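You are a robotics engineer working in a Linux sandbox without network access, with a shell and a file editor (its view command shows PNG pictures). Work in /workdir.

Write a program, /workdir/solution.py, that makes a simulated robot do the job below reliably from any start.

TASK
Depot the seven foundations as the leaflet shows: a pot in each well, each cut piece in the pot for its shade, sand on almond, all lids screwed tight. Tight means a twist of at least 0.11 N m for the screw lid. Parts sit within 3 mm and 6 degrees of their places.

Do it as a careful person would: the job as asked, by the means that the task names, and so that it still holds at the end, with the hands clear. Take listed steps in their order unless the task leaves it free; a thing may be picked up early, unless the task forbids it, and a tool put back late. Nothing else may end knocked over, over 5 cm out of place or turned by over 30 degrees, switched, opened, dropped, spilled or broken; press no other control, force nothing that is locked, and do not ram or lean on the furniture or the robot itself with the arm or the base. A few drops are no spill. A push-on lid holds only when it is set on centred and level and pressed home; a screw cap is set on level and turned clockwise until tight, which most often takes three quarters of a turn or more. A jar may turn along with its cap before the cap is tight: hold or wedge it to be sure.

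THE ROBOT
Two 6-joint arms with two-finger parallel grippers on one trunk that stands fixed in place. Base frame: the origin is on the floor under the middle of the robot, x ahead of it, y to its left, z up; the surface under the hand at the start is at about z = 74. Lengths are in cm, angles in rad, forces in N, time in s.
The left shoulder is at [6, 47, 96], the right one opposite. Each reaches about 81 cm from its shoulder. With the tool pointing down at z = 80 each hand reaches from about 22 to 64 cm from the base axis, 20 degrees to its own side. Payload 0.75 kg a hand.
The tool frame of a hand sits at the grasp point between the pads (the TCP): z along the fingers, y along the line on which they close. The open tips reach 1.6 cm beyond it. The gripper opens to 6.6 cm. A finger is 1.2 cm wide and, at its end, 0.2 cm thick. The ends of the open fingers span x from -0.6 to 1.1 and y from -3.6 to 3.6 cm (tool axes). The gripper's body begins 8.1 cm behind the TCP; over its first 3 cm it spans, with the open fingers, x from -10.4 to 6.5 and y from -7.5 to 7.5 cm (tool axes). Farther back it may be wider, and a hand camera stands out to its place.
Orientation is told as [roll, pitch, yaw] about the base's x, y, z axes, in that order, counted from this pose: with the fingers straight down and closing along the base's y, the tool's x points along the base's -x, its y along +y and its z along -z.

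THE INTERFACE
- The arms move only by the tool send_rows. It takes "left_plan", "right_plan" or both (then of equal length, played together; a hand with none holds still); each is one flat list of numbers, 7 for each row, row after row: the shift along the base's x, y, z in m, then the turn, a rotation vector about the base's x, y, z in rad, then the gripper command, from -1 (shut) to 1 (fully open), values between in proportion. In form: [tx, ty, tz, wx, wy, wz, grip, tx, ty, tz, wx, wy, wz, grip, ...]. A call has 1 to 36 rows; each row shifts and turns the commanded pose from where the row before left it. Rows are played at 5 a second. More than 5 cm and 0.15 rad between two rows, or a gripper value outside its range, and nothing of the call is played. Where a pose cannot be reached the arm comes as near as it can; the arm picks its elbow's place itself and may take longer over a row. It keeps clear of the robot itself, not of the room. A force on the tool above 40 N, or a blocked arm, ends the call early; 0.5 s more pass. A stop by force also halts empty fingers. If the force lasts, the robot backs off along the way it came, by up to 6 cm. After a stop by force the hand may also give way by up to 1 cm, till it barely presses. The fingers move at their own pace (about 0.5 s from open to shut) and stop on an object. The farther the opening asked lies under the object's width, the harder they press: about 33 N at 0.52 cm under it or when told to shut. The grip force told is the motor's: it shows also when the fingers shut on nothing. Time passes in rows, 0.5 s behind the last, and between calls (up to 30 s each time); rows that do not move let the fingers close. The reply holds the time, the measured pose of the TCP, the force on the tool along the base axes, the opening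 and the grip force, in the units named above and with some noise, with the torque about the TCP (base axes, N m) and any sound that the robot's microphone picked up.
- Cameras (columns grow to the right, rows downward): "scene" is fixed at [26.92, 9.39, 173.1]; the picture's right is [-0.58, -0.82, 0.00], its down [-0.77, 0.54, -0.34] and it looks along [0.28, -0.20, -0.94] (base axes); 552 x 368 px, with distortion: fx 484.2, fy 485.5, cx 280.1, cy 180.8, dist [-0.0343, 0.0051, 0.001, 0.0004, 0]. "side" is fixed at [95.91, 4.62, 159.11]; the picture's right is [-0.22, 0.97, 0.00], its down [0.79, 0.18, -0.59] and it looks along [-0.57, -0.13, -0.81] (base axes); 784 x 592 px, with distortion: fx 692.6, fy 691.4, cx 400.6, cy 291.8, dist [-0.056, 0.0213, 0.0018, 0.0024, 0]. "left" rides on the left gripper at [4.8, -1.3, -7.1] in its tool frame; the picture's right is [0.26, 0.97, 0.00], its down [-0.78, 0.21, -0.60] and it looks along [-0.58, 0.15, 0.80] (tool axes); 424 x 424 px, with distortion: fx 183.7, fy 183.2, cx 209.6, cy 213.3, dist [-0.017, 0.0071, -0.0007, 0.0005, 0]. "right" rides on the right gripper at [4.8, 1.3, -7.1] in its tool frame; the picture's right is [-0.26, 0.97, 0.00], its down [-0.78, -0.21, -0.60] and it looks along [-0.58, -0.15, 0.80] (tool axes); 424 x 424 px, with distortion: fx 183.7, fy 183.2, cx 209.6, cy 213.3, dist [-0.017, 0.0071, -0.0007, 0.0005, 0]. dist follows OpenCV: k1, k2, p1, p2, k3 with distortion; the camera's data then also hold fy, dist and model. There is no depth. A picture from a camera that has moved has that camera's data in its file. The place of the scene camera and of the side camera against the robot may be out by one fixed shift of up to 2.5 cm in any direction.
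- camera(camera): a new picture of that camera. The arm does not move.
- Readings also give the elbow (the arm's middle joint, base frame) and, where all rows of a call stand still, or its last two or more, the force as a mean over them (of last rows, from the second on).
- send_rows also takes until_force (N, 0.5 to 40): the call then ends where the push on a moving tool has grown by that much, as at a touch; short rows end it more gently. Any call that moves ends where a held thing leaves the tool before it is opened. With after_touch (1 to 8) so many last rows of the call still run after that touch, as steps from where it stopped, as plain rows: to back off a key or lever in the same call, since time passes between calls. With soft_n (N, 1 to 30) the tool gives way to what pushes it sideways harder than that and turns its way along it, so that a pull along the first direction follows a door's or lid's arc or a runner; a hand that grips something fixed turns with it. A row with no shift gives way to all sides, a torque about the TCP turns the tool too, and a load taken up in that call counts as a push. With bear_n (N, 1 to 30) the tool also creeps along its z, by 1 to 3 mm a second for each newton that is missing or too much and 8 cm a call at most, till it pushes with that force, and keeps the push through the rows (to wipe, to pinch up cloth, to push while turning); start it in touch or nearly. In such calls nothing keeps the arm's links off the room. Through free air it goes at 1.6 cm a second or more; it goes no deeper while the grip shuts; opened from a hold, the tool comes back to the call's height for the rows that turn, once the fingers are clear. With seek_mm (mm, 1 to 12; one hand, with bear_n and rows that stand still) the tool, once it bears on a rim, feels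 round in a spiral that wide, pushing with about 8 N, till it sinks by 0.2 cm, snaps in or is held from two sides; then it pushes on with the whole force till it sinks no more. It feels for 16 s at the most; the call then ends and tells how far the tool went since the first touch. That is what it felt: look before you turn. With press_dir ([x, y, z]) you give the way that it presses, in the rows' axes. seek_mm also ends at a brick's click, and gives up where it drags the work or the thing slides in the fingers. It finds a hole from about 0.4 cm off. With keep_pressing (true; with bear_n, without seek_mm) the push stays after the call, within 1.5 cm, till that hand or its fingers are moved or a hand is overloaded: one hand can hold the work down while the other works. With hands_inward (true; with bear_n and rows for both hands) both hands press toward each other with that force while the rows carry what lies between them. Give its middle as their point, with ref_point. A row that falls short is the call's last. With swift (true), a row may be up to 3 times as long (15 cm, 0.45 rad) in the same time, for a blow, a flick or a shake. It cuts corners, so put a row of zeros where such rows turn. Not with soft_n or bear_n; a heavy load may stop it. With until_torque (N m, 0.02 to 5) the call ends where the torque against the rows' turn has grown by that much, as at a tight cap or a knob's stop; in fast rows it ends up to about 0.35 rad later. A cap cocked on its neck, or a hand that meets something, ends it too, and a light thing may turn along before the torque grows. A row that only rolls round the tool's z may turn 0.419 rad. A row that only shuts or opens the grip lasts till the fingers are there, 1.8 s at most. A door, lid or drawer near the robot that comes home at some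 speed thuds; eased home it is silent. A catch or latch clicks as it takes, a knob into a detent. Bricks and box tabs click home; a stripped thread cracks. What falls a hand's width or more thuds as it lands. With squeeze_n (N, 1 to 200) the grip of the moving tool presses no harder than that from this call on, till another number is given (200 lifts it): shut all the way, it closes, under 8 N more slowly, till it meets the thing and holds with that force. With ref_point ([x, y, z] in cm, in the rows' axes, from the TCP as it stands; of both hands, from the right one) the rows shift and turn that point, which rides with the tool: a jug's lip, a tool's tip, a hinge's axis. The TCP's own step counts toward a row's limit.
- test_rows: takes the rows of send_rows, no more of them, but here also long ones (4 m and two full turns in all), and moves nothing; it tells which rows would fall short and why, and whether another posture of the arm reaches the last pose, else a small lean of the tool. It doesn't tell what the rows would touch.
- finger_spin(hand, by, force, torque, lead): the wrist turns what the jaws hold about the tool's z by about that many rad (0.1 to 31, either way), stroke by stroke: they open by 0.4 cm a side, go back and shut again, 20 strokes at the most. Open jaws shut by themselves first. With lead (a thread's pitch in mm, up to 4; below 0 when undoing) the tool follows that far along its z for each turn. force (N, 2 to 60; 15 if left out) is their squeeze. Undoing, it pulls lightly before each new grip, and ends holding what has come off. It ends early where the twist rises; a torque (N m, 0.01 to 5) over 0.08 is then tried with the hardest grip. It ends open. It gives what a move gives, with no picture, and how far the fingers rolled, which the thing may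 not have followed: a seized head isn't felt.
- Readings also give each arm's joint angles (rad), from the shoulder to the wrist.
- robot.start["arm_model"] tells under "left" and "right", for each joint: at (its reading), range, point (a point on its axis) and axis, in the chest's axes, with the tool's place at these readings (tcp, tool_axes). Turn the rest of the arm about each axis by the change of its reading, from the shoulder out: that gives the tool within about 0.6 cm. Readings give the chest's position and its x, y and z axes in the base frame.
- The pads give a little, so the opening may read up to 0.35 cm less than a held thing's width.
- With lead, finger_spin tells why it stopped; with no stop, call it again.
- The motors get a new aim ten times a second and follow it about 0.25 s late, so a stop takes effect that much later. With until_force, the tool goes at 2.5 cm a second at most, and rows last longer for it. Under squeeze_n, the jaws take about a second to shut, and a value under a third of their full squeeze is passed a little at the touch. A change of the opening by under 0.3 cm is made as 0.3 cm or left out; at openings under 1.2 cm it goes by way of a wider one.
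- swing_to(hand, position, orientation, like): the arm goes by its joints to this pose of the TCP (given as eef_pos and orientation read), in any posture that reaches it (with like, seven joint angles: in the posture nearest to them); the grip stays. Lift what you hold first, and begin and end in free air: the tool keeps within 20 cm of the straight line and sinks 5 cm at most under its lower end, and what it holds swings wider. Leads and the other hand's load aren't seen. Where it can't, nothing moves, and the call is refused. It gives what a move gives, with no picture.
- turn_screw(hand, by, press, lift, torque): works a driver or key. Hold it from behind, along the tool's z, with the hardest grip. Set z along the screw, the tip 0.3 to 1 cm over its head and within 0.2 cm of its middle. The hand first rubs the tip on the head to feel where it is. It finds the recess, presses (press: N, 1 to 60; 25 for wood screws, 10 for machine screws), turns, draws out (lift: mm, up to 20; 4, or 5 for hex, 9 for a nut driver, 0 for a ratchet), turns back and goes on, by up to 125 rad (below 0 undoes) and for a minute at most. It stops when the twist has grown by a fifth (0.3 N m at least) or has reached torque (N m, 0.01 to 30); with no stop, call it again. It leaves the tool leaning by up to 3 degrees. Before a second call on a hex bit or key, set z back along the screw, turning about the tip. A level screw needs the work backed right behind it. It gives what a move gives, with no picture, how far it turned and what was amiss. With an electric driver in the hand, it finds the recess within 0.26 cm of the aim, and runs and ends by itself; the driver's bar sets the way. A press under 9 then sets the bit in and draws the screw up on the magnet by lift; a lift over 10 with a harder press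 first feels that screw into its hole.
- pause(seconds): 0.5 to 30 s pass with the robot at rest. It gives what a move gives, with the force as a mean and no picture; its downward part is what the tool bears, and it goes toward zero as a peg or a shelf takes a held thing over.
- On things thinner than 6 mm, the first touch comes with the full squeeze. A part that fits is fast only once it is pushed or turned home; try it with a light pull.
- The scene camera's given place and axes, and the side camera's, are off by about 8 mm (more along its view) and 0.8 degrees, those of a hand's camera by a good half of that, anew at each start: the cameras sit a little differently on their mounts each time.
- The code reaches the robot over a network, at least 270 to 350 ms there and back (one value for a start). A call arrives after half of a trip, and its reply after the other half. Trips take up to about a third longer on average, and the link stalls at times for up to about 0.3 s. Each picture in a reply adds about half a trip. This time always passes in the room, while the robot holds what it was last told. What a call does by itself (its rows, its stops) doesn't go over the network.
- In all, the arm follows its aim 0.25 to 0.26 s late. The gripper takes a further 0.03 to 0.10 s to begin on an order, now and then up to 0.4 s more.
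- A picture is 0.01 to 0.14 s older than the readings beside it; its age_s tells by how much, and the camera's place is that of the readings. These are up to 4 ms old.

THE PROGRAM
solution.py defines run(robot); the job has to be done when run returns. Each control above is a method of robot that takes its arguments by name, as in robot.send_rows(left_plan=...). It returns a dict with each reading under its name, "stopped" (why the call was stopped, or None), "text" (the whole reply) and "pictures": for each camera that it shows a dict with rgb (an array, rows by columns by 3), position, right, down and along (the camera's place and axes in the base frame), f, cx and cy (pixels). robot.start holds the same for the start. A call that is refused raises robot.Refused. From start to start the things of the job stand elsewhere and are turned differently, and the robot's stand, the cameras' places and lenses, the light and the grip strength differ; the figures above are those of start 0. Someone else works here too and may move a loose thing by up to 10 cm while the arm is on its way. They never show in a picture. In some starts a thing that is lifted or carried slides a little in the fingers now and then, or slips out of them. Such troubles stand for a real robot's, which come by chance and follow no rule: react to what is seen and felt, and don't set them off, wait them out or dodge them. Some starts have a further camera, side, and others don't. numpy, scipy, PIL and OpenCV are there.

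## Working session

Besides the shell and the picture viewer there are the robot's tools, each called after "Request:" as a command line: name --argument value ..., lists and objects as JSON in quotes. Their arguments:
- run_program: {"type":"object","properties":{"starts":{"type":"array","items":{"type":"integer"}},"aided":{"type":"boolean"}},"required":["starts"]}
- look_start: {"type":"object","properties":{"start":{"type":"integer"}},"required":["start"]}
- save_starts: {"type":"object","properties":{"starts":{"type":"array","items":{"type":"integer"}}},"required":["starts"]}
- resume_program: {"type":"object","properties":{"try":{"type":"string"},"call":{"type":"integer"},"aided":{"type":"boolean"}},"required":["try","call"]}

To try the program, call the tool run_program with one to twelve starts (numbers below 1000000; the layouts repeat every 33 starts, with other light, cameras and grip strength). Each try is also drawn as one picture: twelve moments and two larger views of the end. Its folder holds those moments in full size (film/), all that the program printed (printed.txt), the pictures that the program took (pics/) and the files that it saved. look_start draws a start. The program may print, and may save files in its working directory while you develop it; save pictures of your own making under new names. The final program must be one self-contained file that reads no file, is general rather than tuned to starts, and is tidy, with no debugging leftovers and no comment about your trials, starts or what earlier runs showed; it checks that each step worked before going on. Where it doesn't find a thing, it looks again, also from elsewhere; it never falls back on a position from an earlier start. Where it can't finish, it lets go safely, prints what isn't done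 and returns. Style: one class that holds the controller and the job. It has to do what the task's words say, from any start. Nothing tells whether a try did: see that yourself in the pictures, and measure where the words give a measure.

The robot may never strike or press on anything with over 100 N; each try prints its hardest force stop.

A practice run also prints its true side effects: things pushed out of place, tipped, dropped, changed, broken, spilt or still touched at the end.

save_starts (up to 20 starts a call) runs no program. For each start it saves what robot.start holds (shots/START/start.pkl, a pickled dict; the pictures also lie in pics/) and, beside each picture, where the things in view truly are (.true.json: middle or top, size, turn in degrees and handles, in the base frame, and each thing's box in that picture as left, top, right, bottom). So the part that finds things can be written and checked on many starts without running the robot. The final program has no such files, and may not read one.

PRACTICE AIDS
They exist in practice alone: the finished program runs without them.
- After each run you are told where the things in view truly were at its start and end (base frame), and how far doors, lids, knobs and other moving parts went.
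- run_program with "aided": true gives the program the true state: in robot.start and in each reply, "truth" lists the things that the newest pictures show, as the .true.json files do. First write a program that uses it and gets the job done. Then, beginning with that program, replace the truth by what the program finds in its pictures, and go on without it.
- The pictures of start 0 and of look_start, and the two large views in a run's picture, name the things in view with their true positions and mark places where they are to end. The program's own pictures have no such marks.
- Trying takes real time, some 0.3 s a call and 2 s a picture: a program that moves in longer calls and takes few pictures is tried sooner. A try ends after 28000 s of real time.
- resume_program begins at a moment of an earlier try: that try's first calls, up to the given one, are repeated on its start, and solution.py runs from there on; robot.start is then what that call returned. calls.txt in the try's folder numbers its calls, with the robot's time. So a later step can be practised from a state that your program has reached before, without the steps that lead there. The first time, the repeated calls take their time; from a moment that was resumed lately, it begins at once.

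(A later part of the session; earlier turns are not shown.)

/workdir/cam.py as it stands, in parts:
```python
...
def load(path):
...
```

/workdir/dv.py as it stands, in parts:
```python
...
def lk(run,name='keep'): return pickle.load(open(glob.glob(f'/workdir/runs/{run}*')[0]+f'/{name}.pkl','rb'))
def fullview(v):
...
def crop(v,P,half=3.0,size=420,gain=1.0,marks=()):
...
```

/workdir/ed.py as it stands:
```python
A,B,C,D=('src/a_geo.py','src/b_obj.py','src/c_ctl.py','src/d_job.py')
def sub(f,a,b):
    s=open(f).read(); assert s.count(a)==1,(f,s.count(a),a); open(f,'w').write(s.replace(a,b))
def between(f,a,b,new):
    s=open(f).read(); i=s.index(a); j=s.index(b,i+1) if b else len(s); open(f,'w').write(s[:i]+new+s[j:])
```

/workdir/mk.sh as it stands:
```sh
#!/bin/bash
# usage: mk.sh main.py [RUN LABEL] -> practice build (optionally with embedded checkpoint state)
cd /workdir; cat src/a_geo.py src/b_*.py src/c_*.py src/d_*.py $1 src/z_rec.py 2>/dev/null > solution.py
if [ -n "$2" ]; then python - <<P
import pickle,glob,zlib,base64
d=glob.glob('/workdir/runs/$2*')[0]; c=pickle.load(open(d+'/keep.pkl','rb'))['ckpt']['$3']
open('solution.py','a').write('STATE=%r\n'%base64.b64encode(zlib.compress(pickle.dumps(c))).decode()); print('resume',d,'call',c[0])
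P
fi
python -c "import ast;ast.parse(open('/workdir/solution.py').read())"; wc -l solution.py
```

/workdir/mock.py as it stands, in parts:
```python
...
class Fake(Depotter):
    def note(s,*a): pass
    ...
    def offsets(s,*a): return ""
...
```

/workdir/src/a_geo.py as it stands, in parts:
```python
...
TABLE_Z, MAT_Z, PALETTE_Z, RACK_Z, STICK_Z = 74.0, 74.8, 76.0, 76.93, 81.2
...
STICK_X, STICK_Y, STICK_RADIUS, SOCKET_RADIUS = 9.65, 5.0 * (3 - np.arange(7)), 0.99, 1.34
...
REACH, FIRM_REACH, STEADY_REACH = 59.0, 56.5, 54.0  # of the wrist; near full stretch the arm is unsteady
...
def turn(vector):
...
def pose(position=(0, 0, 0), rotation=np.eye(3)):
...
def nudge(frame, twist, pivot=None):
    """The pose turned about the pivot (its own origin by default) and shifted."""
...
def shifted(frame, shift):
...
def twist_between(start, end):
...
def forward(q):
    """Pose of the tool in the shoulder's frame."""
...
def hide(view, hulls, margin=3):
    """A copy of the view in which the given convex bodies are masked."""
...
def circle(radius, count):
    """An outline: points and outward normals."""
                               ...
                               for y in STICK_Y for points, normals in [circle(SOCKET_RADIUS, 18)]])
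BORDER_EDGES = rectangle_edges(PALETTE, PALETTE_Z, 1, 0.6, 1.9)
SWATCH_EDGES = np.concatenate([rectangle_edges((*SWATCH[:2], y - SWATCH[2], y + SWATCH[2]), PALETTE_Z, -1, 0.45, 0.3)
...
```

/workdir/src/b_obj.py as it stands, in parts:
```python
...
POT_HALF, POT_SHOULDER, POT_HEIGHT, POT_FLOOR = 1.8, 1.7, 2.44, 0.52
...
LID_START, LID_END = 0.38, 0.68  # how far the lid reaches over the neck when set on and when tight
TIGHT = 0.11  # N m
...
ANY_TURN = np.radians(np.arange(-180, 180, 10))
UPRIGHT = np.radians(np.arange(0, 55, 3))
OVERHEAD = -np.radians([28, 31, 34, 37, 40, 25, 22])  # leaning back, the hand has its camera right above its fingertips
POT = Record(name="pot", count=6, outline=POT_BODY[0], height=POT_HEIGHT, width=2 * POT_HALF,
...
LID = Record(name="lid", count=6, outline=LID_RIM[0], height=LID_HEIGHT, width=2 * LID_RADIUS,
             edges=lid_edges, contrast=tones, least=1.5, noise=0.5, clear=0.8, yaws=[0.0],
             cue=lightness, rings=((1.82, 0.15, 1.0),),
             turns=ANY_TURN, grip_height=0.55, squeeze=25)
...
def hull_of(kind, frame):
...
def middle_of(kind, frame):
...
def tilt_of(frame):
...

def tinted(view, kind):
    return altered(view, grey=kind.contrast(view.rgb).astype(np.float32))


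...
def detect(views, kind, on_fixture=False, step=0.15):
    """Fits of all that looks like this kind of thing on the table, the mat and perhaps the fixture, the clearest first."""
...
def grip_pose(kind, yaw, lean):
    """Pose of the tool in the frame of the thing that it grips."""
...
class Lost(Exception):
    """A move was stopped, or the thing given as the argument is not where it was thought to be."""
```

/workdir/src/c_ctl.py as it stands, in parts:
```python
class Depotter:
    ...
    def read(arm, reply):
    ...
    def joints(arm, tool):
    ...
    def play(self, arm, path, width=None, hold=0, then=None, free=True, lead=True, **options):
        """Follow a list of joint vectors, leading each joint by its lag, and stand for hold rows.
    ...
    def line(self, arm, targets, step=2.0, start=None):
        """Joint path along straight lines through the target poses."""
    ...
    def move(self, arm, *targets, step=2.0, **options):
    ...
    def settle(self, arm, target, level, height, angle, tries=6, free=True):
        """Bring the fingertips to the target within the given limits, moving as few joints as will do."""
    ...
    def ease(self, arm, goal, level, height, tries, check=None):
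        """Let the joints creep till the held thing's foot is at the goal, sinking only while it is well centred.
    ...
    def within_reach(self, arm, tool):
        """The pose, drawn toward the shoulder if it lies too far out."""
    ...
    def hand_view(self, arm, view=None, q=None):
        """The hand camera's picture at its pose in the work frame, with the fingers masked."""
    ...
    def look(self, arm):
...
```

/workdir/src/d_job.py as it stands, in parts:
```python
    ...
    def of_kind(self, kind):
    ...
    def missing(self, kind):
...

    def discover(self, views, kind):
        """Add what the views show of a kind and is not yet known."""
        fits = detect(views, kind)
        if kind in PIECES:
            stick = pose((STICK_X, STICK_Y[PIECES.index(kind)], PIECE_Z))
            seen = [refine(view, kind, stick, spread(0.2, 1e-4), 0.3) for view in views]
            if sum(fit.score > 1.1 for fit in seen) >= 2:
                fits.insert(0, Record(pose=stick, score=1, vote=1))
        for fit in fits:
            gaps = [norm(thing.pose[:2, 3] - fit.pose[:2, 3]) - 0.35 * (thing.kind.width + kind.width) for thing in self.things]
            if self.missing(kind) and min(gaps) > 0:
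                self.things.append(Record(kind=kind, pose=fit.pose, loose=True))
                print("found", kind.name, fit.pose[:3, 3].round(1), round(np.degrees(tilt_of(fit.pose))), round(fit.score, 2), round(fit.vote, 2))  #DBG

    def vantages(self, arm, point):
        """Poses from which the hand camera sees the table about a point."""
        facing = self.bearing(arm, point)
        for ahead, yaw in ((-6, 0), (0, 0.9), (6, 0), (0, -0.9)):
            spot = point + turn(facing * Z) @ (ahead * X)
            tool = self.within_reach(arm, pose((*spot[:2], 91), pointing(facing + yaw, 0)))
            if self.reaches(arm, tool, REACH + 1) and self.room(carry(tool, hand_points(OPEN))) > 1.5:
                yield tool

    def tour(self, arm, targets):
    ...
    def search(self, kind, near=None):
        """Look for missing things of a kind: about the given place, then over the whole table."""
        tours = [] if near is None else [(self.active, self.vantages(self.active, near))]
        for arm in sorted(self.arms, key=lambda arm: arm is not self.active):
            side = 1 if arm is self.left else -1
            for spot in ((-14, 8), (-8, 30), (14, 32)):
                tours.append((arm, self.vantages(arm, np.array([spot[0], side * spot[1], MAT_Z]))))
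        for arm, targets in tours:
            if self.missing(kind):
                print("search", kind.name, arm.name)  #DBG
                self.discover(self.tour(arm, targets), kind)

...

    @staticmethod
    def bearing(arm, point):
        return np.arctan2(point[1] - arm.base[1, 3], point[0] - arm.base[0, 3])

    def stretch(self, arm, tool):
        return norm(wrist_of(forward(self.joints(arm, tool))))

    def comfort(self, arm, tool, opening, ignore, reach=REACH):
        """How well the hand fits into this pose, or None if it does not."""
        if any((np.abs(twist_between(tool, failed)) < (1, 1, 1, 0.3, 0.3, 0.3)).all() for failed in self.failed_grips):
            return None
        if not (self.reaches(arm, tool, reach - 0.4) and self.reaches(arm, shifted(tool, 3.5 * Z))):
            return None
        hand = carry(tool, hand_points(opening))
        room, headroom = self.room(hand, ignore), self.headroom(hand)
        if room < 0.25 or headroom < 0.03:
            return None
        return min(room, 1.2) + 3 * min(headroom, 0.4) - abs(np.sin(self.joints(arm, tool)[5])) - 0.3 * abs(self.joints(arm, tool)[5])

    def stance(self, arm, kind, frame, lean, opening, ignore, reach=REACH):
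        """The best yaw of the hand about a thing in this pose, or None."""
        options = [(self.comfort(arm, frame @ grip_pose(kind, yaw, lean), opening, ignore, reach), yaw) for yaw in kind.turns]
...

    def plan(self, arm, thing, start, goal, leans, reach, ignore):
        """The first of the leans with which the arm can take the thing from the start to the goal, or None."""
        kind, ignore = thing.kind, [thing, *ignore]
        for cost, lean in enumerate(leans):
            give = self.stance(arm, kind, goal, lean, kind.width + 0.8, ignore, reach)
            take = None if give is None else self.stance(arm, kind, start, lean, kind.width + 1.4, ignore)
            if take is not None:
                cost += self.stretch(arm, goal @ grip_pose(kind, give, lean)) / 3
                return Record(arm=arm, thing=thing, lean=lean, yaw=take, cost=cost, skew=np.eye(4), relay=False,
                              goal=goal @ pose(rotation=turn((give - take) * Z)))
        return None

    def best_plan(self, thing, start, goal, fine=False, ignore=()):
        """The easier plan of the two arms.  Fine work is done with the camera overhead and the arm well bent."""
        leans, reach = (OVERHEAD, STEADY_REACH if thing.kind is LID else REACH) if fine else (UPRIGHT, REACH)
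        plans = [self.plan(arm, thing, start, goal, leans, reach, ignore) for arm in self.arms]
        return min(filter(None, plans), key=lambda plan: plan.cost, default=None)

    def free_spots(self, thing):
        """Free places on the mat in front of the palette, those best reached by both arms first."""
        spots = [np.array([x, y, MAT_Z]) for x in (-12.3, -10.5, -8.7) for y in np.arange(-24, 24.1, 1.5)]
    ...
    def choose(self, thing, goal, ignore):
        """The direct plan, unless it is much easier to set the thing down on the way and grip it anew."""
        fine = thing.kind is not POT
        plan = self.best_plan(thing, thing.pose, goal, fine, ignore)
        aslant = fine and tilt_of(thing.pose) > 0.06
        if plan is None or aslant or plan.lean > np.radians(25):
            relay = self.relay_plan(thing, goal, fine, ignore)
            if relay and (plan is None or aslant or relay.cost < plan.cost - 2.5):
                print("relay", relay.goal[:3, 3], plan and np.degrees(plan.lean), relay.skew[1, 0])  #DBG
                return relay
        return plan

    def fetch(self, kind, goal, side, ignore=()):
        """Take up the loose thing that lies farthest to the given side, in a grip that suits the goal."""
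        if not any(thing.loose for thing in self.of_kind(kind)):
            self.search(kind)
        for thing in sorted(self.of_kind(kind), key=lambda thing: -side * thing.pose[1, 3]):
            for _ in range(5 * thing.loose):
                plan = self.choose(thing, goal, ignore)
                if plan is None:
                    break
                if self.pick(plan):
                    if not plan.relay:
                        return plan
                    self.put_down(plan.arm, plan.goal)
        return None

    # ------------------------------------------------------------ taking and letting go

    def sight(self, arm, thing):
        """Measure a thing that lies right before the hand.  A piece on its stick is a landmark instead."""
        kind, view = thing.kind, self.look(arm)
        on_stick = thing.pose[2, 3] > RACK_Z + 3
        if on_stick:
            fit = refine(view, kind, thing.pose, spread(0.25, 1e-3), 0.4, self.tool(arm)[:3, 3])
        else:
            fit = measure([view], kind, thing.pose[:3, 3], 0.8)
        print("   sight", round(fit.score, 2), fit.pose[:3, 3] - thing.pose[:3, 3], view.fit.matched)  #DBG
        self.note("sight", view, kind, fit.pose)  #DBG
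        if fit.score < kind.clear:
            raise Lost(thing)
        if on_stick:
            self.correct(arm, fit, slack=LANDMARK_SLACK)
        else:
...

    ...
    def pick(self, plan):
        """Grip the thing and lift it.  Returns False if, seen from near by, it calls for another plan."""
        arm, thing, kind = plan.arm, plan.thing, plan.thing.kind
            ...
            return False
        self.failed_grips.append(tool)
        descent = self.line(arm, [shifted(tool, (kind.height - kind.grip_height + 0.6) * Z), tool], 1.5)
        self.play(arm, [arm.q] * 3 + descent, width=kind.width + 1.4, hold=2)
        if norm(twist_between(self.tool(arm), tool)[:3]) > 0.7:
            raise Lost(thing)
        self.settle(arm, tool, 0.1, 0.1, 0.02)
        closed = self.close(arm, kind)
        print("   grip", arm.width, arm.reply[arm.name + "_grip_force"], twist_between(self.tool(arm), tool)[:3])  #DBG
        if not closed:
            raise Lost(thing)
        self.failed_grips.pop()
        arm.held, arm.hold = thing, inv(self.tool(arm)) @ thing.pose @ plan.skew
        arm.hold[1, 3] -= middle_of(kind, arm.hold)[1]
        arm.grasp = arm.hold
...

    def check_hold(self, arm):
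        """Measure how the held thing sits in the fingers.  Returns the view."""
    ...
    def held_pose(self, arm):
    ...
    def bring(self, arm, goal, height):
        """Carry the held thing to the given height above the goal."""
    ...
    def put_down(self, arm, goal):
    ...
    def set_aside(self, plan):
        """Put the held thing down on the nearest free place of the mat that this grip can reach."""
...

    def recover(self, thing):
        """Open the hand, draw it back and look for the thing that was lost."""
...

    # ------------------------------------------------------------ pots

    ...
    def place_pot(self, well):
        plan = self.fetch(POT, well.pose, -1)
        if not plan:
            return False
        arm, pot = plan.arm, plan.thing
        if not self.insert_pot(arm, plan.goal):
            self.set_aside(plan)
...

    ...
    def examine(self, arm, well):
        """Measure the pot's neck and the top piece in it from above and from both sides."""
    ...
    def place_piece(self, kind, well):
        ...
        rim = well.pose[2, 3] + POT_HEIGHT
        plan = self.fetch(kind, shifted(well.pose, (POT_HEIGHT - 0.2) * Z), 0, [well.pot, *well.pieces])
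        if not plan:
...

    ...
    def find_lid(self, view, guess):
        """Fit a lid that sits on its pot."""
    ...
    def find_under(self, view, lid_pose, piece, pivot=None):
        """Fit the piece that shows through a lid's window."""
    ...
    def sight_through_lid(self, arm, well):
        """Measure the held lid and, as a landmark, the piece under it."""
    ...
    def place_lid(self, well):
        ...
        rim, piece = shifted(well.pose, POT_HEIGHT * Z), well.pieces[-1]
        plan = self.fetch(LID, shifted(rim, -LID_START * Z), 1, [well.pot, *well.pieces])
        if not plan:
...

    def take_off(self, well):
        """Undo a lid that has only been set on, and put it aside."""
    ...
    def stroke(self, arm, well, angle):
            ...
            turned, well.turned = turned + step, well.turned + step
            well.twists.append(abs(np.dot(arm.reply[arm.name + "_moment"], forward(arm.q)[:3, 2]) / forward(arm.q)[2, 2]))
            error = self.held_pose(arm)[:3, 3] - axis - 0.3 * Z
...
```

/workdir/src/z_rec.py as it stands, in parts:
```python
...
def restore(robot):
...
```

View /workdir/v/a.png

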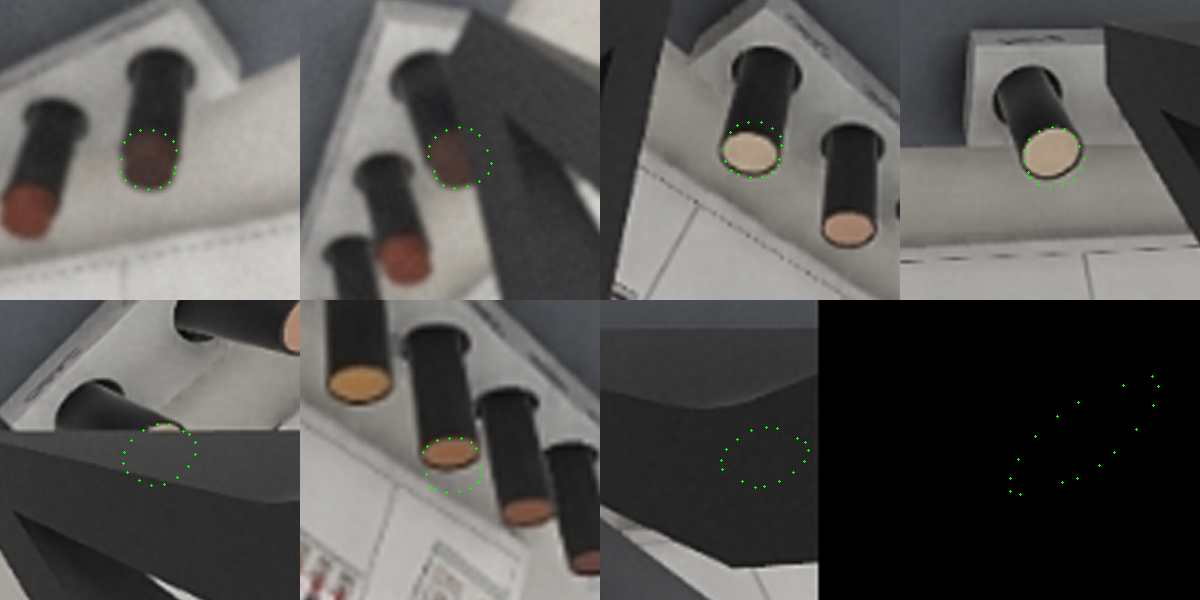

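```bash
cd /workdir && cat > t99.py <<'E'
import re,glob,sys,numpy as np
arr=lambda l:[np.array(x.split(),float) for x in re.findall(r'\[([-\d. e]+)\]',l)]
out=[]
for d in sorted(sum((glob.glob(f'runs/{r}*') for r in sys.argv[1:]),[])):
    L=open(d+'/out.txt').read().split('\n')
    for a,b in zip(L,L[1:]):
        if a.startswith('   rest') and b.startswith('   under'):
            m=arr(b)[0]-arr(a)[0][:2]; out.append((np.linalg.norm(m),d[-3:],m,arr(a)[0][:3],b.split()[1:3],a.split('TRUE')[1] if 'TRUE' in a else ''))
out.sort(key=lambda o:-o[0])
for o in out[:10]: print(round(o[0],2),*o[1:])
print([round(float(o[0]),2) for o in out[10:]], sorted(float(o[4][0]) for o in out))
E
python t99.py 032
```

```text
0.33 121 [-0.21 -0.26] [ 0.01 -0.07 -0.49] ['0.29', '10']  -
0.32 141 [-0.26 -0.19] [ 0.03  0.13 -0.46] ['1.0', '31']  -3,-3
0.31 141 [-0.3  -0.08] [-0.07 -0.06 -0.36] ['0.97', '30']  -2,-3t14
0.3 141 [ 0.04 -0.3 ] [-0.01  0.13 -0.55] ['0.8', '24']  0,-2
0.26 115 [-0.1  -0.24] [ 0.07  0.18 -0.55] ['0.94', '30']  -1,-2
0.25 121 [-0.04 -0.25] [-0.04 -0.   -0.47] ['0.84', '32']  0,0/-2,-2
0.14 121 [-0.04 -0.13] [ 0.01  0.11 -0.52] ['0.85', '28']  0,-1
0.13 141 [-0.04  0.12] [ 0.28  0.19 -0.26] ['0.38', '12']  -
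0.12 118 [-0.11 -0.04] [ 0.03 -0.01 -0.56] ['0.93', '25']  -1,0
0.11 141 [-0.11  0.  ] [ 0.06  0.02 -0.57] ['0.72', '23']  -1,-1
[0.1, 0.09, 0.09, 0.09, 0.09, 0.06, 0.06, 0.06, 0.05, 0.05, 0.04, 0.04, 0.04, 0.04, 0.04, 0.04, 0.02, 0.02, 0.02, 0.01, 0.01, 0.0] [0.29, 0.38, 0.5, 0.57, 0.64, 0.66, 0.67, 0.7, 0.71, 0.72, 0.74, 0.77, 0.79, 0.8, 0.8, 0.81, 0.82, 0.84, 0.84, 0.85, 0.85, 0.86, 0.89, 0.9, 0.93, 0.94, 0.94, 0.94, 0.97, 0.97, 0.97, 1.0]
```

```bash
cd /workdir && sed -n '/call 883/,/call 1015/p' runs/032_start115/out.txt | grep "under\|rest\|  lid" | cut -c1-90; cat > t100.py <<'E'
from dv import *
ims=[]
for run,l,n in (('032_start115','hover',884),('032_start115','rest',888),('032_start141','hover',1178),('032_start141','rest',1182)):
    c=min((x for x in lk(run)['notes'] if x[0]==l),key=lambda x:abs(x[4]-n)); v=fullview(c[1]); ims.append(crop(v,c[3][:3,3]+0.5*Z,2.2,380,gain=1.3))
cv2.imwrite('v/a.png',np.hstack(ims))
E
python t100.py
```

```text
   rest 1.84 [ 0.01  0.   -0.35 -0.01  0.02] TRUE -1,-3t14
   under 0.94 30 [-0.08 -0.03]
      lid 1.28 [0.03 0.28 0.21 0.01 0.02] TRUE -1,-3t14
      lid 0.67 [ 0.29  0.06  0.26 -0.03  0.01] TRUE -4,-2
      lid 1.59 [-0.07 -0.06  0.14  0.01  0.01] TRUE 0,4
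      lid 1.51 [0.04 0.01 0.15 0.01 0.01] TRUE 1,4
      lid 1.6 [-0.01  0.01  0.11  0.01  0.01] TRUE 0,5
```

View /workdir/v/a.png

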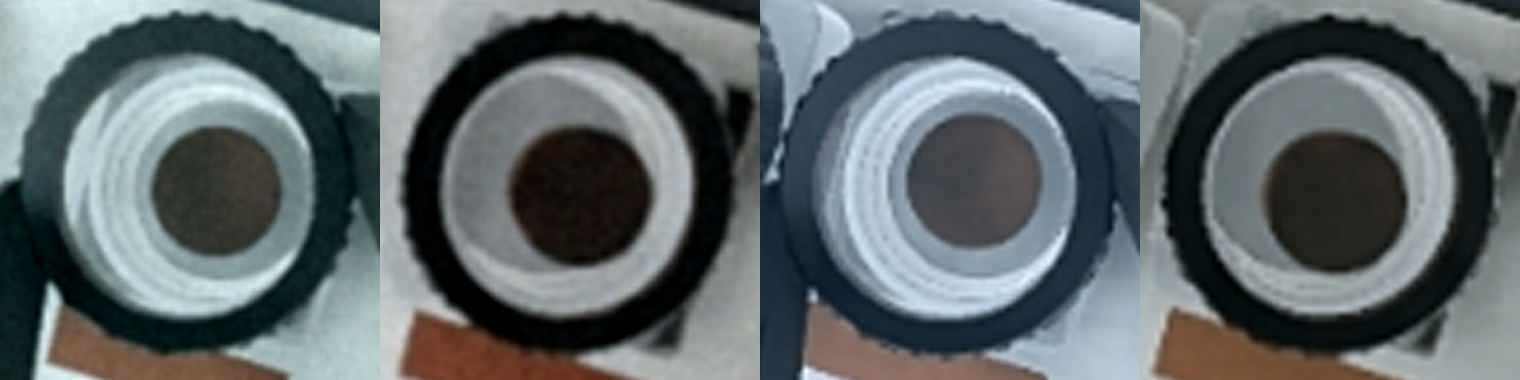

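```bash
cd /workdir && python t90.py 032_start115 878 915 lid,pot,amber 3.15 | cut -c1-190 | grep -v "^[0-9]* 1 " ; python t90.py 032_start115 880 886 lid,pot,amber 3.15 | cut -c1-190 | grep "^[0-9]* 1 "
```

```text
882 CAM [('square p', (-0.0, 3.1, 76.4), 0), ('cut ambe', (-0.0, 3.1, 76.2), 0)]
884 CAM [('square p', (-0.0, 3.1, 76.4), 0), ('cut ambe', (-0.0, 3.1, 76.2), 0)]
886 CAM [('square p', (-0.0, 3.5, 76.8), 14), ('cut ambe', (-0.1, 3.2, 76.5), 14)]
887 4 [ 0.27  0.28  3.23  0.02 -0.01 -0.  ] 4.4 | [46.78, -6.8, 81.72] [0.8, 2.8, -5.0] [0.09, -0.09, 0.09] 4.4 0.1
888 CAM [('square p', (-0.0, 3.5, 76.8), 14), ('cut ambe', (-0.1, 3.2, 76.5), 14)]
889 31 [ 0.68 -0.51 -2.91  0.35  0.79 -1.75] 4.9 | [47.7, -6.8, 81.15] [0.5, 1.8, 2.4] [-0.14, 0.13, 0.07] 4.91 0.0
890 CAM [('square p', (-0.0, 3.5, 76.8), 14), ('cut ambe', (-0.1, 3.2, 76.5), 14)]
891 4 [ 0.01  0.06 -1.91  0.    0.    0.  ] 4.9 | [47.7, -6.86, 79.18] [1.8, 0.8, 2.5] [-0.14, 0.1, -0.03] 4.91 0.1
892 3 [ 0.22  0.41  1.09  0.02 -0.02  0.  ] 4.9 | [47.71, -6.75, 79.13] [3.3, 4.1, -1.1] [-0.01, -0.05, -0.02] 4.91 0.0
893 2 [ 0.   -0.01 -0.05  0.   -0.    0.  ] 0.0 | [47.66, -6.78, 79.15] [0.3, 1.0, 0.2] [-0.14, 0.08, 0.06] 3.61 24.8
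894 10 [ 0.02  0.16  0.5   0.08  0.02 -0.89] 0.0 | [47.95, -6.45, 79.47] [6.9, 7.7, 1.8] [-0.09, 0.29, 0.0] 3.61 24.2
895 10 [-0.11 -0.17 -1.47  0.03  0.03 -0.89] 0.0 | [48.06, -6.55, 79.57] [-4.5, -6.2, 7.8] [0.11, 0.08, 0.03] 3.61 24.6
880 1 [-0.02  0.03  0.    0.    0.   -0.  ] 0.0 | [46.61, -6.91, 79.7] [0.2, 0.9, 0.0] [-0.19, 0.03, 0.0] 3.61 23.3
881 1 [ 0.01 -0.04 -0.01 -0.   -0.    0.  ] 0.0 | [46.6, -6.92, 79.7] [-2.5, -2.3, -0.9] [0.06, -0.12, 0.03] 3.61 22.9
883 1 [ 0.   -0.02  0.   -0.   -0.    0.  ] 0.0 | [46.6, -6.96, 79.69] [-0.4, -0.3, 0.4] [0.01, 0.0, -0.02] 3.61 23.2
885 1 [ 0.06  0.07  0.35  0.   -0.    0.  ] 4.4 | [46.59, -6.95, 79.7] [-1.4, -0.9, -2.1] [0.15, -0.14, 0.1] 4.4 0.1
```

```bash
cd /workdir && python - <<'E'
from ed import *
sub(B,"UPRIGHT = np.radians(np.arange(0, 55, 3))","UPRIGHT = np.radians(np.arange(0, 64, 3))")
sub(B,"-np.radians([28, 31, 34, 37, 40, 25, 22])","-np.radians([28, 31, 34, 37, 40, 43, 46, 49, 25, 22])")
between(D,"    def discover(","    def vantages(",'''    def discover(self, views, kind, on_fixture=False):
        """Add what the views show of a kind and is not yet known."""
        known = [STICK_HULL + (STICK_X, y, 0) for y in STICK_Y] + [hull_of(thing.kind, thing.pose) for thing in self.things]
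        for fit in detect([hide(view, known, 1) for view in views], kind, on_fixture):
            gaps = [norm(thing.pose[:2, 3] - fit.pose[:2, 3]) - 0.35 * (thing.kind.width + kind.width) for thing in self.things]
            if self.missing(kind) and min(gaps) > 0:
                self.things.append(Record(kind=kind, pose=fit.pose, loose=True))
                print("found", kind.name, fit.pose[:3, 3].round(1), round(np.degrees(tilt_of(fit.pose))), round(fit.score, 2), round(fit.vote, 2))  #DBG

''')
sub(A,'''BORDER_EDGES = rect''','''STICK_HULL = np.concatenate([circle(1.1 * STICK_RADIUS, 16)[0] + height * Z for height in (RACK_Z, STICK_Z)])
BORDER_EDGES = rect''')
sub(D,"self.discover(self.tour(arm, targets), kind)","self.discover(self.tour(arm, targets), kind, near is not None)")
sub(D,'''        return min(room, 1.2) + 3 * min(headroom, 0.4) - abs(np.sin(self.joints(arm, tool)[5])) - 0.3 * abs(self.joints(arm, tool)[5])
''','''        spin, strain = self.joints(arm, tool)[5], max(self.stretch(arm, tool) - STEADY_REACH, 0)
        return min(room, 1.2) + 3 * min(headroom, 0.4) - abs(np.sin(spin)) - 0.3 * abs(spin) - 0.6 * strain
''')
between(D,"    def plan(self","    def best_plan(",'''    def plan(self, arm, thing, start, goal, leans, reach, ignore):
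        """The easiest way for the arm to take the thing from the start to the goal, or None.

        Its effort grows with the lean's place in the list and with the arm's stretch at the start.
        """
        kind, ignore, plans = thing.kind, [thing, *ignore], []
        for rank, lean in enumerate(leans):
            give = self.stance(arm, kind, goal, lean, kind.width + 0.8, ignore, reach)
            take = None if give is None else self.stance(arm, kind, start, lean, kind.width + 1.4, ignore)
            if take is not None:
                strain = max(self.stretch(arm, start @ grip_pose(kind, take, lean)) - FIRM_REACH + 0.5, 0)
                effort = rank + 2 * strain
                plans.append(Record(arm=arm, thing=thing, lean=lean, yaw=take, skew=np.eye(4), relay=False, effort=effort,
                                    cost=effort + self.stretch(arm, goal @ grip_pose(kind, give, lean)) / 3,
                                    goal=goal @ pose(rotation=turn((give - take) * Z))))
                if not strain:
                    break
        return min(plans, key=lambda plan: plan.cost, default=None)

''')
sub(D,"if plan is None or aslant or plan.lean > np.radians(25):","if plan is None or aslant or plan.effort > 8.5:")
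between(D,"    def fetch(","    # ------------------------------------------------------------ taking",'''    def fetch(self, kind, goal, side, ignore=()):
        """Take up the loose thing that lies farthest to the given side, in a grip that suits the goal."""
        if not any(thing.loose for thing in self.of_kind(kind)):
            self.search(kind)
        loose = sorted((thing for thing in self.of_kind(kind) if thing.loose), key=lambda thing: -side * thing.pose[1, 3])
        for thing in loose:
            for _ in range(4):
                plan = self.choose(thing, goal, ignore)
                if plan is None:
                    break
                if self.pick(plan):
                    if not plan.relay:
                        return plan
                    self.put_down(plan.arm, plan.goal)
        raise Lost(loose[0] if loose else None)

''')
between(D,'''        self.failed_grips.append(tool)''','''        arm.held, arm.hold = thing''','''        descent = self.line(arm, [shifted(tool, (kind.height - kind.grip_height + 0.6) * Z), tool], 1.5)
        self.play(arm, [arm.q] * 3 + descent, width=kind.width + 1.4, hold=2)
        arrived = norm(twist_between(self.tool(arm), tool)[:3]) < 0.7
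        if arrived:
            self.settle(arm, tool, 0.1, 0.1, 0.02)
        if not (arrived and self.close(arm, kind)):
            print("   NO GRIP", arrived, arm.width, twist_between(self.tool(arm), tool)[:3])  #DBG
            self.failed_grips.append(tool)
            self.back_off(arm, kind.width)
            return False
        print("   grip", arm.width, arm.reply[arm.name + "_grip_force"], twist_between(self.tool(arm), tool)[:3], round(self.stretch(arm, tool), 1))  #DBG
''')
sub(D,'''"""Grip the thing and lift it.  Returns False if, seen from near by, it calls for another plan."""''','''"""Grip the thing and lift it.  Returns False if the grip fails or, seen from near by, does not suit."""''')
between(D,"    def recover(","    # ------------------------------------------------------------ pots",'''    def back_off(self, arm, width):
        """Open the fingers beyond the width and draw the hand up."""
        arm.held = None
        self.play(arm, [arm.q], then=max(arm.width, width) + 0.7, hold=1, free=False)
        self.move(arm, self.within_reach(arm, shifted(self.tool(arm), 4 * Z)), hold=2)

    def recover(self, thing):
        """Clear the hand and look for the thing that was lost.  A piece found nowhere else may still be on its stick."""
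        arm, carried = self.active, self.active.held is not None
        print("LOST", thing and thing.kind.name, "held" if arm.held else "", self.tool(arm)[:3, 3], "call", self.robot.n)  #DBG
        self.failed_grips = []
        if carried:
            arm.held.pose = self.held_pose(arm)
        self.back_off(arm, thing.kind.width if thing else 0)
        if thing:
            self.things = [other for other in self.things if other is not thing]
            self.search(thing.kind, thing.pose[:3, 3])
            if self.missing(thing.kind) and not carried and on_stick(thing):
                self.things.append(thing)

''')
sub(D,'''        on_stick = thing.pose[2, 3] > RACK_Z + 3
        if on_stick:''','''        if on_stick(thing):''')
sub(D,"        if on_stick:\n","        if on_stick(thing):\n")
sub(B,"def tinted(",'''def on_stick(thing):
    return thing.pose[2, 3] > RACK_Z + 3


def tinted(''')
for k in ("POT, well.pose, -1)","kind, shifted(well.pose, (POT_HEIGHT - 0.2) * Z), 0, [well.pot, *well.pieces])","LID, shifted(rim, -LID_START * Z), 1, [well.pot, *well.pieces])"):
    sub(D,"self.fetch("+k+"\n        if not plan:\n            return False\n","self.fetch("+k+"\n")
sub(D,'''well.twists.append(abs(np.dot(arm.reply[arm.name + "_moment"], forward(arm.q)[:3, 2]) / forward(arm.q)[2, 2]))''','''well.twists.append(self.twist(arm))''')
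sub(D,'''    def take_off(self, well):''','''    @staticmethod
    def twist(arm):
        """The torque about the vertical, as the last joint feels it."""
        axis = forward(arm.q)[:3, 2]
        return abs(np.dot(arm.reply[arm.name + "_moment"], axis) / axis[2])

    def pull_off(self, arm, lid):
        """Twist a lid against its thread's start, which wedges the pot in its well, and pull.  Returns whether it came off."""
        for count in range(10):
            target = nudge(lid.pose, np.r_[0.12 * count * Z, (0.2 + 0.04 * count) * Z])
            self.play(arm, [self.joints(arm, target @ inv(arm.hold))], hold=1, free=False)
            rise = self.held_pose(arm)[2, 3] - lid.pose[2, 3]
            print("      pull", count, round(rise, 2), round(self.twist(arm), 2), arm.reply[arm.name + "_ft_force"])  #DBG
            if count and self.twist(arm) < TIGHT:
                return True
            if rise > 0.45:
                break
        self.move(arm, shifted(self.tool(arm), -(rise + 0.2) * Z), step=0.5, hold=1, free=False)
        return False

    def take_off(self, well):''')
E
cat > e22.py <<'E'


TAIL = 3
def main(robot, keep):
    d = restore(robot); rng = np.random.default_rng(1)
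    for a in d.arms: d.read(a, robot.start)
    conds = list(itertools.product((0, 1), (4.4, 6.6), (-0.08, 0.08)))
    for wi in (2, 3, 4, 5):
        well = d.wells[wi]; rim, piece = shifted(well.pose, POT_HEIGHT * Z), well.pieces[-1]
        plan = d.fetch(LID, shifted(rim, -LID_START * Z), -1, [well.pot, *well.pieces]); arm, lid = plan.arm, plan.thing
        R = plan.goal[:3, :3]
        if d.joints(arm, pose(rim[:3, 3], turn(0.4 * Z) @ R) @ inv(arm.hold))[5] ** 2 > 2.9 ** 2: R = turn(-0.4 * Z) @ R
        for ci in rng.permutation(8):
            axis, width, z = conds[ci]
            top = pose((*well.pot.pose[:2, 3], rim[2, 3]), R)
            d.bring(arm, top, 1.6); d.check_hold(arm)
            d.move(arm, shifted(top, 0.8 * Z) @ inv(arm.hold), step=0.7, hold=2); d.move(arm, shifted(top, 0.4 * Z) @ inv(arm.hold), step=0.7, hold=2)
            d.sight_through_lid(arm, well)
            close = d.tool(arm)[:3, 1]; u = close if axis else np.cross(Z, close); sign = rng.choice((-1, 1))
            rest = d.ease(arm, top[:3, 3] + (z - 0.04) * Z + sign * 0.06 * u, 0.035, 0.07, 50, partial(d.sight_through_lid, arm, well))
            e = twist_between(top, d.held_pose(arm)); d.note('hover', d.hand_view(arm), LID, d.held_pose(arm), top); t0 = d.offsets(well)
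            grasp = arm.hold; arm.held = None
            d.play(arm, [arm.q if rest is None else rest], width=width, free=False, lead=False, **({'squeeze_n': 200} if width > 5 else {}))
            lg = d.held_pose(arm)[:3, 3] - top[:3, 3] - e[:3]
            d.move(arm, shifted(d.tool(arm), 1.5 * Z), width=4.9, hold=2)
            view = d.look(arm); fit = d.find_lid(view, shifted(top, -LID_START * Z)); lid.pose = pose((*fit.pose[:2, 3], top[2, 3] - LID_START), R)
            under = d.find_under(view, lid.pose, piece); after = (under.pose - lid.pose)[:2, 3]; moved = after - (piece.pose - well.pot.pose)[:2, 3]
            print('RES', wi, 'axis', axis, 'w', width, 'est', (10 * np.array([e[:3] @ close, e[:3] @ np.cross(Z, close), e[2]])).round(1), 'lg', (lg * 10).round(1), 'moved', round(10 * norm(moved), 1), 'rest', (10 * (fit.pose - top)[:3, 3]).round(1), t0, d.offsets(well), robot.n)
            tool = lid.pose @ inv(grasp)
            d.move(arm, tool, hold=2); d.settle(arm, tool, 0.06, 0.12, 0.02); d.close(arm, LID)
            arm.hold = inv(d.tool(arm)) @ lid.pose; arm.hold[1, 3] -= middle_of(LID, arm.hold)[1]; arm.grasp = arm.hold
            d.move(arm, shifted(d.tool(arm), -0.2 * Z), hold=1, free=False)
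            for _ in range(3):
                ok = d.pull_off(arm, lid)
                if ok: break
            if not ok: print('STUCK'); d.back_off(arm, 4); break
            arm.held = lid; d.move(arm, shifted(d.tool(arm), 1.5 * Z), hold=2)
            v = d.check_hold(arm); arm.grasp = arm.hold
            d.examine(arm, well) if 0 else None
            f = d.find_under(v, d.held_pose(arm), piece)
            well.pot.pose = pose((*np.clip(f.pose[:2, 3] - after, well.pose[:2, 3] - 0.07, well.pose[:2, 3] + 0.07), well.pose[2, 3])); piece.pose = pose((*(well.pot.pose[:2, 3] + after), piece.pose[2, 3]))
        if arm.held: d.set_aside(plan); d.things = [t for t in d.things]; lid.loose = False
E
./mk.sh e22.py 032_start141 pieces
```

```text
resume /workdir/runs/032_start141 call 548
1788 solution.py
```

Request:
resume_program --try "032_start141" --call 548 --aided true

```text
start 141: the program ran to its end; ended at 1123 s after 80 calls; force stops 0; side effects: depot pot2 is still touched; picture: runs/033_start141/film.png
truly, at the start (base frame, cm): square pot middle [51.9, 32.3, 75.2], turned -78.0 degrees; square pot middle [47.1, 21.3, 76.0], turned 69.0 degrees; square pot middle [67.2, 19.6, 75.2], turned -50.0 degrees; square pot middle [37.1, 3.0, 76.0], turned 126.0 degrees; square pot middle [31.2, 15.5, 75.7], turned -126.0 degrees; square pot middle [32.6, 27.2, 75.2], turned -39.0 degrees; cut cocoa piece middle [57.6, 9.5, 81.6], turned -90.0 degrees; cut chestnut piece middle [57.6, 4.5, 81.5], turned -90.0 degrees; cut amber piece middle [57.6, -0.5, 81.5], turned -90.0 degrees; cut toffee piece middle [57.6, -5.5, 81.5], turned -90.0 degrees; cut honey piece middle [57.6, -10.5, 81.5], turned -90.0 degrees; cut almond piece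 middle [57.6, -15.5, 81.5], turned -90.0 degrees; cut sand piece middle [57.6, -20.5, 81.5], turned -90.0 degrees; screw lid middle [46.9, -40.0, 74.5], turned 69.0 degrees; screw lid middle [50.0, -29.8, 75.3], turned -90.0 degrees; screw lid middle [43.2, -29.8, 75.3], turned -90.0 degrees
truly, at the end (base frame, cm): square pot middle [48.0, 10.2, 76.4], turned -90.0 degrees; square pot middle [48.2, -2.8, 78.5], turned 95.0 degrees; square pot middle [48.0, -8.6, 76.4], turned -90.0 degrees; square pot middle [48.1, -21.2, 76.4], turned -89.0 degrees; square pot middle [48.1, -15.0, 76.4], turned -180.0 degrees; square pot middle [48.0, 3.9, 76.4], turned 0.0 degrees; cut cocoa piece middle [48.1, 10.2, 76.2], turned -119.0 degrees; cut chestnut piece middle [48.0, 3.9, 76.2], turned -100.0 degrees; cut amber piece middle [48.1, -2.4, 78.2], turned -138.0 degrees; cut toffee piece middle [48.0, -8.5, 76.2], turned -119.0 degrees; cut honey piece middle [48.1, -15.0, 76.2], turned 140.0 degrees; cut almond piece middle [48.0, -21.3, 76.2], turned 85.0 degrees; cut sand piece middle [48.0, -21.3, 77.1], turned 52.0 degrees; screw lid middle [49.9, 1.2, 77.3], turned 45.0 degrees; screw lid middle [50.0, -29.8, 75.3], turned -90.0 degrees; screw lid middle [43.2, -29.8, 75.3], turned -90.0 degrees
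       [ 0.  ,  0.  ,  1.  , 77.26],
       [ 0.  ,  0.  ,  0.  ,  1.  ]]), loose=True)
```

```bash
cd /workdir && cut -c1-170 runs/033_start141/out.txt | grep -v "hold\|under" | head -40; python t90.py 033_start141 30 62 lid,pot,amber 3.15 | cut -c1-190 | grep -v "^[0-9]* 1 .* 0.0 |" | tail -22
```

```text
pick lid right -28 [ -1.1 -34.4  74.1] call 548
   sight 1.71 [-0.03 -0.12 -0.07] 19
   grip 3.6 25.2 [ 0.03 -0.03  0.07] 51.8
RES 2 axis 1 w 4.4 est [ 0.7 -0.8  0.4] lg [-0.7 -1.2 -0.6] moved 3.1 rest [-0.5 -2.  -3.4] TRUE -1,0 TRUE -2,4t14 620
      pull 0 -0.01 0.09 [-7.1, -5.6, 2.1]
      pull 1 -0.02 0.05 [-7.3, -6.8, 1.3]
Traceback (most recent call last):
  File "solution.py", line 1783, in run
    try: main(rec, KEEP)
         ~~~~^^^^^^^^^^^
  File "solution.py", line 1728, in main
  File "solution.py", line 869, in move
    self.play(arm, self.line(arm, targets, step), **options)
    ~~~~~~~~~^^^^^^^^^^^^^^^^^^^^^^^^^^^^^^^^^^^^^^^^^^^^^^^
  File "solution.py", line 830, in play
    raise Lost(arm.held)
<run_path>.Lost: namespace(kind=namespace(name='lid', count=6, outline=array([[ 1.85,  0.09,  0.  ],
       [ 1.83,  0.27,  0.  ],
       [ 1.8 ,  0.45,  0.  ],
       [ 1.75,  0.62,  0.  ],
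       [ 1.68,  0.79,  0.  ],
       [ 1.59,  0.95,  0.  ],
       [ 1.49,  1.11,  0.  ],
       [ 1.37,  1.25,  0.  ],
       [ 1.25,  1.37,  0.  ],
       [ 1.11,  1.49,  0.  ],
       [ 0.95,  1.59,  0.  ],
       [ 0.79,  1.68,  0.  ],
       [ 0.62,  1.75,  0.  ],
       [ 0.45,  1.8 ,  0.  ],
       [ 0.27,  1.83,  0.  ],
       [ 0.09,  1.85,  0.  ],
       [-0.09,  1.85,  0.  ],
       [-0.27,  1.83,  0.  ],
       [-0.45,  1.8 ,  0.  ],
       [-0.62,  1.75,  0.  ],
       [-0.79,  1.68,  0.  ],
       [-0.95,  1.59,  0.  ],
       [-1.11,  1.49,  0.  ],
38 CAM [('square p', (9.6, 5.4, 76.4), 0), ('cut ambe', (9.5, 5.4, 76.2), 0), ('screw li', (9.8, 5.4, 78.5), 0)]
47 CAM [('square p', (9.6, 5.4, 76.4), 0), ('cut ambe', (9.5, 5.4, 76.2), 0), ('screw li', (9.6, 5.4, 78.4), 0)]
56 CAM [('square p', (9.6, 5.4, 76.4), 0), ('cut ambe', (9.5, 5.4, 76.2), 0), ('screw li', (9.7, 5.3, 78.3), 0)]
```

```bash
cd /workdir && python - <<'E'
from t54 import *
L=lk('033_start141','log')
for j,(nm,kw,r) in enumerate(L):
    if j<62: continue
    if nm=='camera': print(j+1,[(t['name'][:8],t['centre'],t['tilt'],t['yaw']) for t in r['truth'] if abs(t['centre'][1]+2.35)<2.5 and abs(t['centre'][0]-48)<3])
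    else:
        P=np.array(kw['right_plan']).reshape(-1,7); print(j+1,len(P),(P[:,:6].sum(0)*[100,100,100,1,1,1]).round(2),round((P[-1,6]+1)*3.3,2),r['right_eef_pos'],r['right_ft_force'],r['right_moment'][2],r['right_gripper_width'])
E
python t74.py 033_start141:hover:616 033_start141:rest:620
```

```text
63 1 [ 0.01  0.02  0.04  0.    0.   -0.  ] 0.0 [47.56, -3.07, 79.44] [-0.1, -0.5, -0.5] -0.04 3.6
64 1 [ 0.    0.03  0.01  0.    0.   -0.  ] 0.0 [47.57, -3.08, 79.44] [-1.9, -1.8, -0.3] 0.01 3.6
65 [('square p', [48.0, -2.3, 76.4], 0, 90.0), ('cut ambe', [47.9, -2.3, 76.2], 0, -60.0), ('screw li', [48.0, -2.5, 78.2], 0, -62.0)]
66 1 [ 0.    0.02  0.02  0.    0.   -0.  ] 0.0 [47.54, -2.9, 79.52] [3.3, 2.4, -0.2] 0.09 3.6
67 1 [ 0.   -0.03 -0.03 -0.   -0.    0.  ] 0.0 [47.54, -2.91, 79.51] [0.7, 0.9, 0.5] 0.01 3.6
68 1 [ 0.01 -0.02 -0.01 -0.   -0.    0.  ] 0.0 [47.53, -3.06, 79.44] [-0.4, -1.1, -0.6] -0.07 3.6
69 [('square p', [48.0, -2.3, 76.4], 0, 90.0), ('cut ambe', [47.9, -2.3, 76.2], 0, -60.0), ('screw li', [48.0, -2.4, 78.2], 0, -62.0)]
70 1 [ 0.15  0.02  0.55  0.   -0.01 -0.  ] 4.4 [47.47, -3.17, 79.39] [-0.1, -0.1, -1.7] -0.02 4.39
71 4 [ 0.15  0.07  2.56  0.01 -0.01  0.  ] 4.9 [47.45, -3.23, 81.06] [3.6, 2.4, -3.9] -0.09 4.9
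72 [('square p', [48.0, -2.8, 76.8], 14, 87.0), ('cut ambe', [47.8, -2.4, 76.5], 14, -138.0)]
73 4 [-0.6  -0.35 -4.15 -0.02  0.01  0.01] 4.9 [47.69, -3.22, 79.17] [1.0, 1.0, 3.5] 0.07 4.9
74 3 [ 0.13  0.08  0.84  0.01 -0.    0.  ] 4.9 [47.47, -3.05, 79.16] [4.8, 3.4, -1.2] 0.01 4.9
75 3 [ 0.1   0.06  0.23 -0.   -0.   -0.  ] 4.9 [47.45, -3.23, 79.05] [-1.4, -1.9, -0.6] -0.02 4.9
76 2 [ 0.04  0.   -0.01  0.   -0.    0.  ] 0.0 [47.59, -3.26, 79.31] [2.2, 1.9, -0.2] 0.03 2.95
77 2 [ 0.   -0.15 -0.83 -0.01  0.   -0.  ] 0.0 [47.56, -3.15, 79.32] [0.6, 0.5, 1.9] 0.07 2.95
78 3 [ 0.16 -0.02  0.34 -0.01 -0.    0.2 ] 0.0 [47.74, -3.48, 79.29] [-7.1, -5.6, 2.1] -0.21 2.92
79 2 [ 0.03 -0.02  0.13 -0.    0.    0.04] 0.0 [47.76, -3.56, 79.28] [-7.3, -6.8, 1.3] -0.04 2.92
80 4 [ 0.33  0.02  3.2   0.02 -0.02 -0.01] 0.0 [47.89, -3.6, 80.82] [4.3, 4.4, -3.6] 0.03 2.92
```

```bash
cd /workdir && cat > t101.py <<'E'
from t54 import *
import os
for d in sorted(sum((glob.glob(f'runs/{r}*') for r in sys.argv[1:]),[])):
    run=os.path.basename(d); K=lk(run); E={s[0]:s for s in K['stat'] if s[1]=='ease'}
    for x in K['notes']:
        if x[0]!='hover': continue
        n=x[4]-1; seq=[]
        while n in E or n-1 in E:
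            if n in E: seq.append(E[n][3])
            n-=1
        S=np.array(seq[::-1])*10
        if len(S)>40: continue
        print(run[-3:],x[4],'z',' '.join('%d'%round(10*(-1.4-v)) for v in S[-16:,2]),'| lat',' '.join('%d'%round(10*v) for v in norm(S[-8:,:2],axis=1)))
E
python t101.py 032_start115 032_start121 032_start141 032_start118
```

```text
115 485 z 32 31 17 15 14 13 12 4 9 7 10 9 3 0 -3 -4 | lat 9 8 14 14 3 7 2 4
115 586 z 37 37 35 36 36 33 34 23 10 1 0 0 1 -2 -2 -3 | lat 5 6 6 5 1 1 3 5
115 738 z 21 20 15 11 5 -3 -4 -4 -3 7 6 3 -14 -16 -15 -7 | lat 18 2 3 2 7 10 9 4
115 884 z 12 10 -2 -1 1 0 -17 -17 -16 -15 -10 -8 -6 -2 -5 -6 | lat 13 12 13 13 13 12 8 4
115 1038 z 19 22 22 15 15 27 22 10 8 -3 -5 | lat 11 10 17 3 1 2 4 4
115 1130 z 25 24 22 20 22 21 0 2 1 -1 -1 0 0 1 -7 -4 | lat 11 11 9 7 8 7 12 5
115 1191 z 33 31 31 24 23 -6 -11 | lat 3 7 5 9 8 17 4
118 432 z 22 22 20 19 6 -1 1 2 2 -4 | lat 5 8 13 18 13 11 1 4
118 539 z 13 -3 -4 7 5 4 -2 -2 -1 -2 -1 2 3 1 -2 -6 | lat 8 11 11 4 4 4 4 1
118 645 z 39 32 31 32 29 17 17 2 3 3 2 3 2 0 -2 -3 | lat 7 7 7 7 6 7 6 4
118 780 z 37 32 32 32 22 20 15 14 -2 -4 -2 -2 0 -2 -12 -10 | lat 8 13 11 6 5 6 8 4
118 883 z 15 13 15 15 15 15 11 13 11 10 8 4 -1 -3 | lat 6 6 6 7 6 7 2 2
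118 961 z 33 29 30 30 26 24 23 21 18 14 13 10 9 4 -3 -4 | lat 14 11 10 5 5 3 7 5
118 1013 z 35 33 30 29 27 8 0 -1 -3 -5 -5 -3 -3 -2 -1 -3 | lat 5 7 10 10 9 7 2 5
121 415 z 0 -2 -4 -10 -9 -8 0 1 1 5 -5 -3 2 -3 0 -5 | lat 3 14 12 12 10 5 10 1
121 560 z 25 25 24 27 28 22 16 12 11 13 15 13 11 0 -1 -10 | lat 12 10 5 4 3 2 6 3
121 683 z 31 31 30 29 28 18 16 15 16 14 12 4 1 -1 -7 -5 | lat 7 6 3 1 5 6 8 1
121 782 z 29 28 28 28 28 24 23 18 14 16 9 8 0 -1 -9 -10 | lat 5 15 13 6 6 6 8 3
121 859 z 37 34 35 27 24 13 10 12 11 10 5 4 2 -1 -4 | lat 10 6 6 1 0 0 2 2
121 928 z 30 27 26 23 21 6 10 5 3 1 0 -1 -2 -4 | lat 7 4 1 1 0 0 6 5
121 1004 z 29 28 28 24 23 13 3 2 2 1 0 3 1 -1 -2 -4 | lat 11 11 5 4 4 4 4 4
141 580 z 34 32 31 20 20 20 20 17 11 7 6 8 5 0 -1 -7 | lat 2 2 2 5 4 4 2 3
141 669 z 21 17 15 14 10 8 6 2 2 9 3 1 -7 -9 -9 -7 | lat 12 7 5 5 8 9 9 5
141 744 z 37 32 29 29 28 17 21 19 -18 -17 -16 -13 -12 | lat 8 14 13 12 11 9 6 1
141 833 z 40 41 28 27 25 25 25 22 20 -6 | lat 15 15 15 3 2 3 7 5
141 984 z -5 -7 -9 -10 -7 -7 -9 -10 -11 -12 -13 -13 -14 -14 -12 -17 | lat 10 10 9 9 7 7 14 3
141 1178 z 21 19 16 6 4 1 0 -19 -22 -21 -18 -18 -18 -16 -15 -17 | lat 18 17 7 7 6 6 10 5
```

```bash
cd /workdir && ls start0 start0/pics; python - <<'E'
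import json
for n in ('side','scene'):
    try:
        d=json.load(open(f'shots/0/pics/000_{n}.true.json'))
        print(type(d), list(d)[:8] if isinstance(d,dict) else len(d)); s=json.dumps(d); print(s[:700]); print([k for k in ('place','goal','target') if k in s])
    except Exception as e: print(e)
E
```

```text
start0:
pics

start0/pics:
000_left.json
000_left.png
000_right.json
000_right.png
000_scene.json
000_scene.png
000_side.json
000_side.png
<class 'dict'> ['time_s', 'things']
{"time_s": 0.0, "things": [{"name": "square pot", "centre": [50.1, 22.6, 75.2], "size": [3.6, 3.6, 2.4], "yaw": 67.0, "tilt": 0, "foot_top_z": [74.0, 76.4], "box": [595, 384, 632, 421]}, {"name": "square pot", "centre": [35.1, -8.8, 76.0], "size": [3.6, 3.6, 2.4], "yaw": -148.0, "tilt": 0, "foot_top_z": [74.8, 77.2], "box": [395, 257, 424, 286]}, {"name": "square pot", "centre": [62.9, 23.1, 75.2], "size": [3.6, 3.6, 2.4], "yaw": -46.0, "tilt": 0, "foot_top_z": [74.0, 76.4], "box": [593, 475, 634, 516]}, {"name": "square pot", "centre": [42.5, 12.4, 76.0], "size": [3.6, 3.6, 2.4], "yaw": 16.0, "tilt": 0, "foot_top_z": [74.8, 77.2], "box": [529, 323, 560, 352]}, {"name": "square pot", "centre
[]
<class 'dict'> ['time_s', 'things']
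{"time_s": 0.0, "things": [{"name": "square pot", "centre": [50.1, 22.6, 75.2], "size": [3.6, 3.6, 2.4], "yaw": 67.0, "tilt": 0, "foot_top_z": [74.0, 76.4], "box": [151, 287, 173, 309]}, {"name": "square pot", "centre": [35.1, -8.8, 76.0], "size": [3.6, 3.6, 2.4], "yaw": -148.0, "tilt": 0, "foot_top_z": [74.8, 77.2], "box": [322, 257, 345, 281]}, {"name": "square pot", "centre": [62.9, 23.1, 75.2], "size": [3.6, 3.6, 2.4], "yaw": -46.0, "tilt": 0, "foot_top_z": [74.0, 76.4], "box": [117, 236, 140, 258]}, {"name": "square pot", "centre": [42.5, 12.4, 76.0], "size": [3.6, 3.6, 2.4], "yaw": 16.0, "tilt": 0, "foot_top_z": [74.8, 77.2], "box": [212, 287, 230, 306]}, {"name": "square pot", "centre
[]
```

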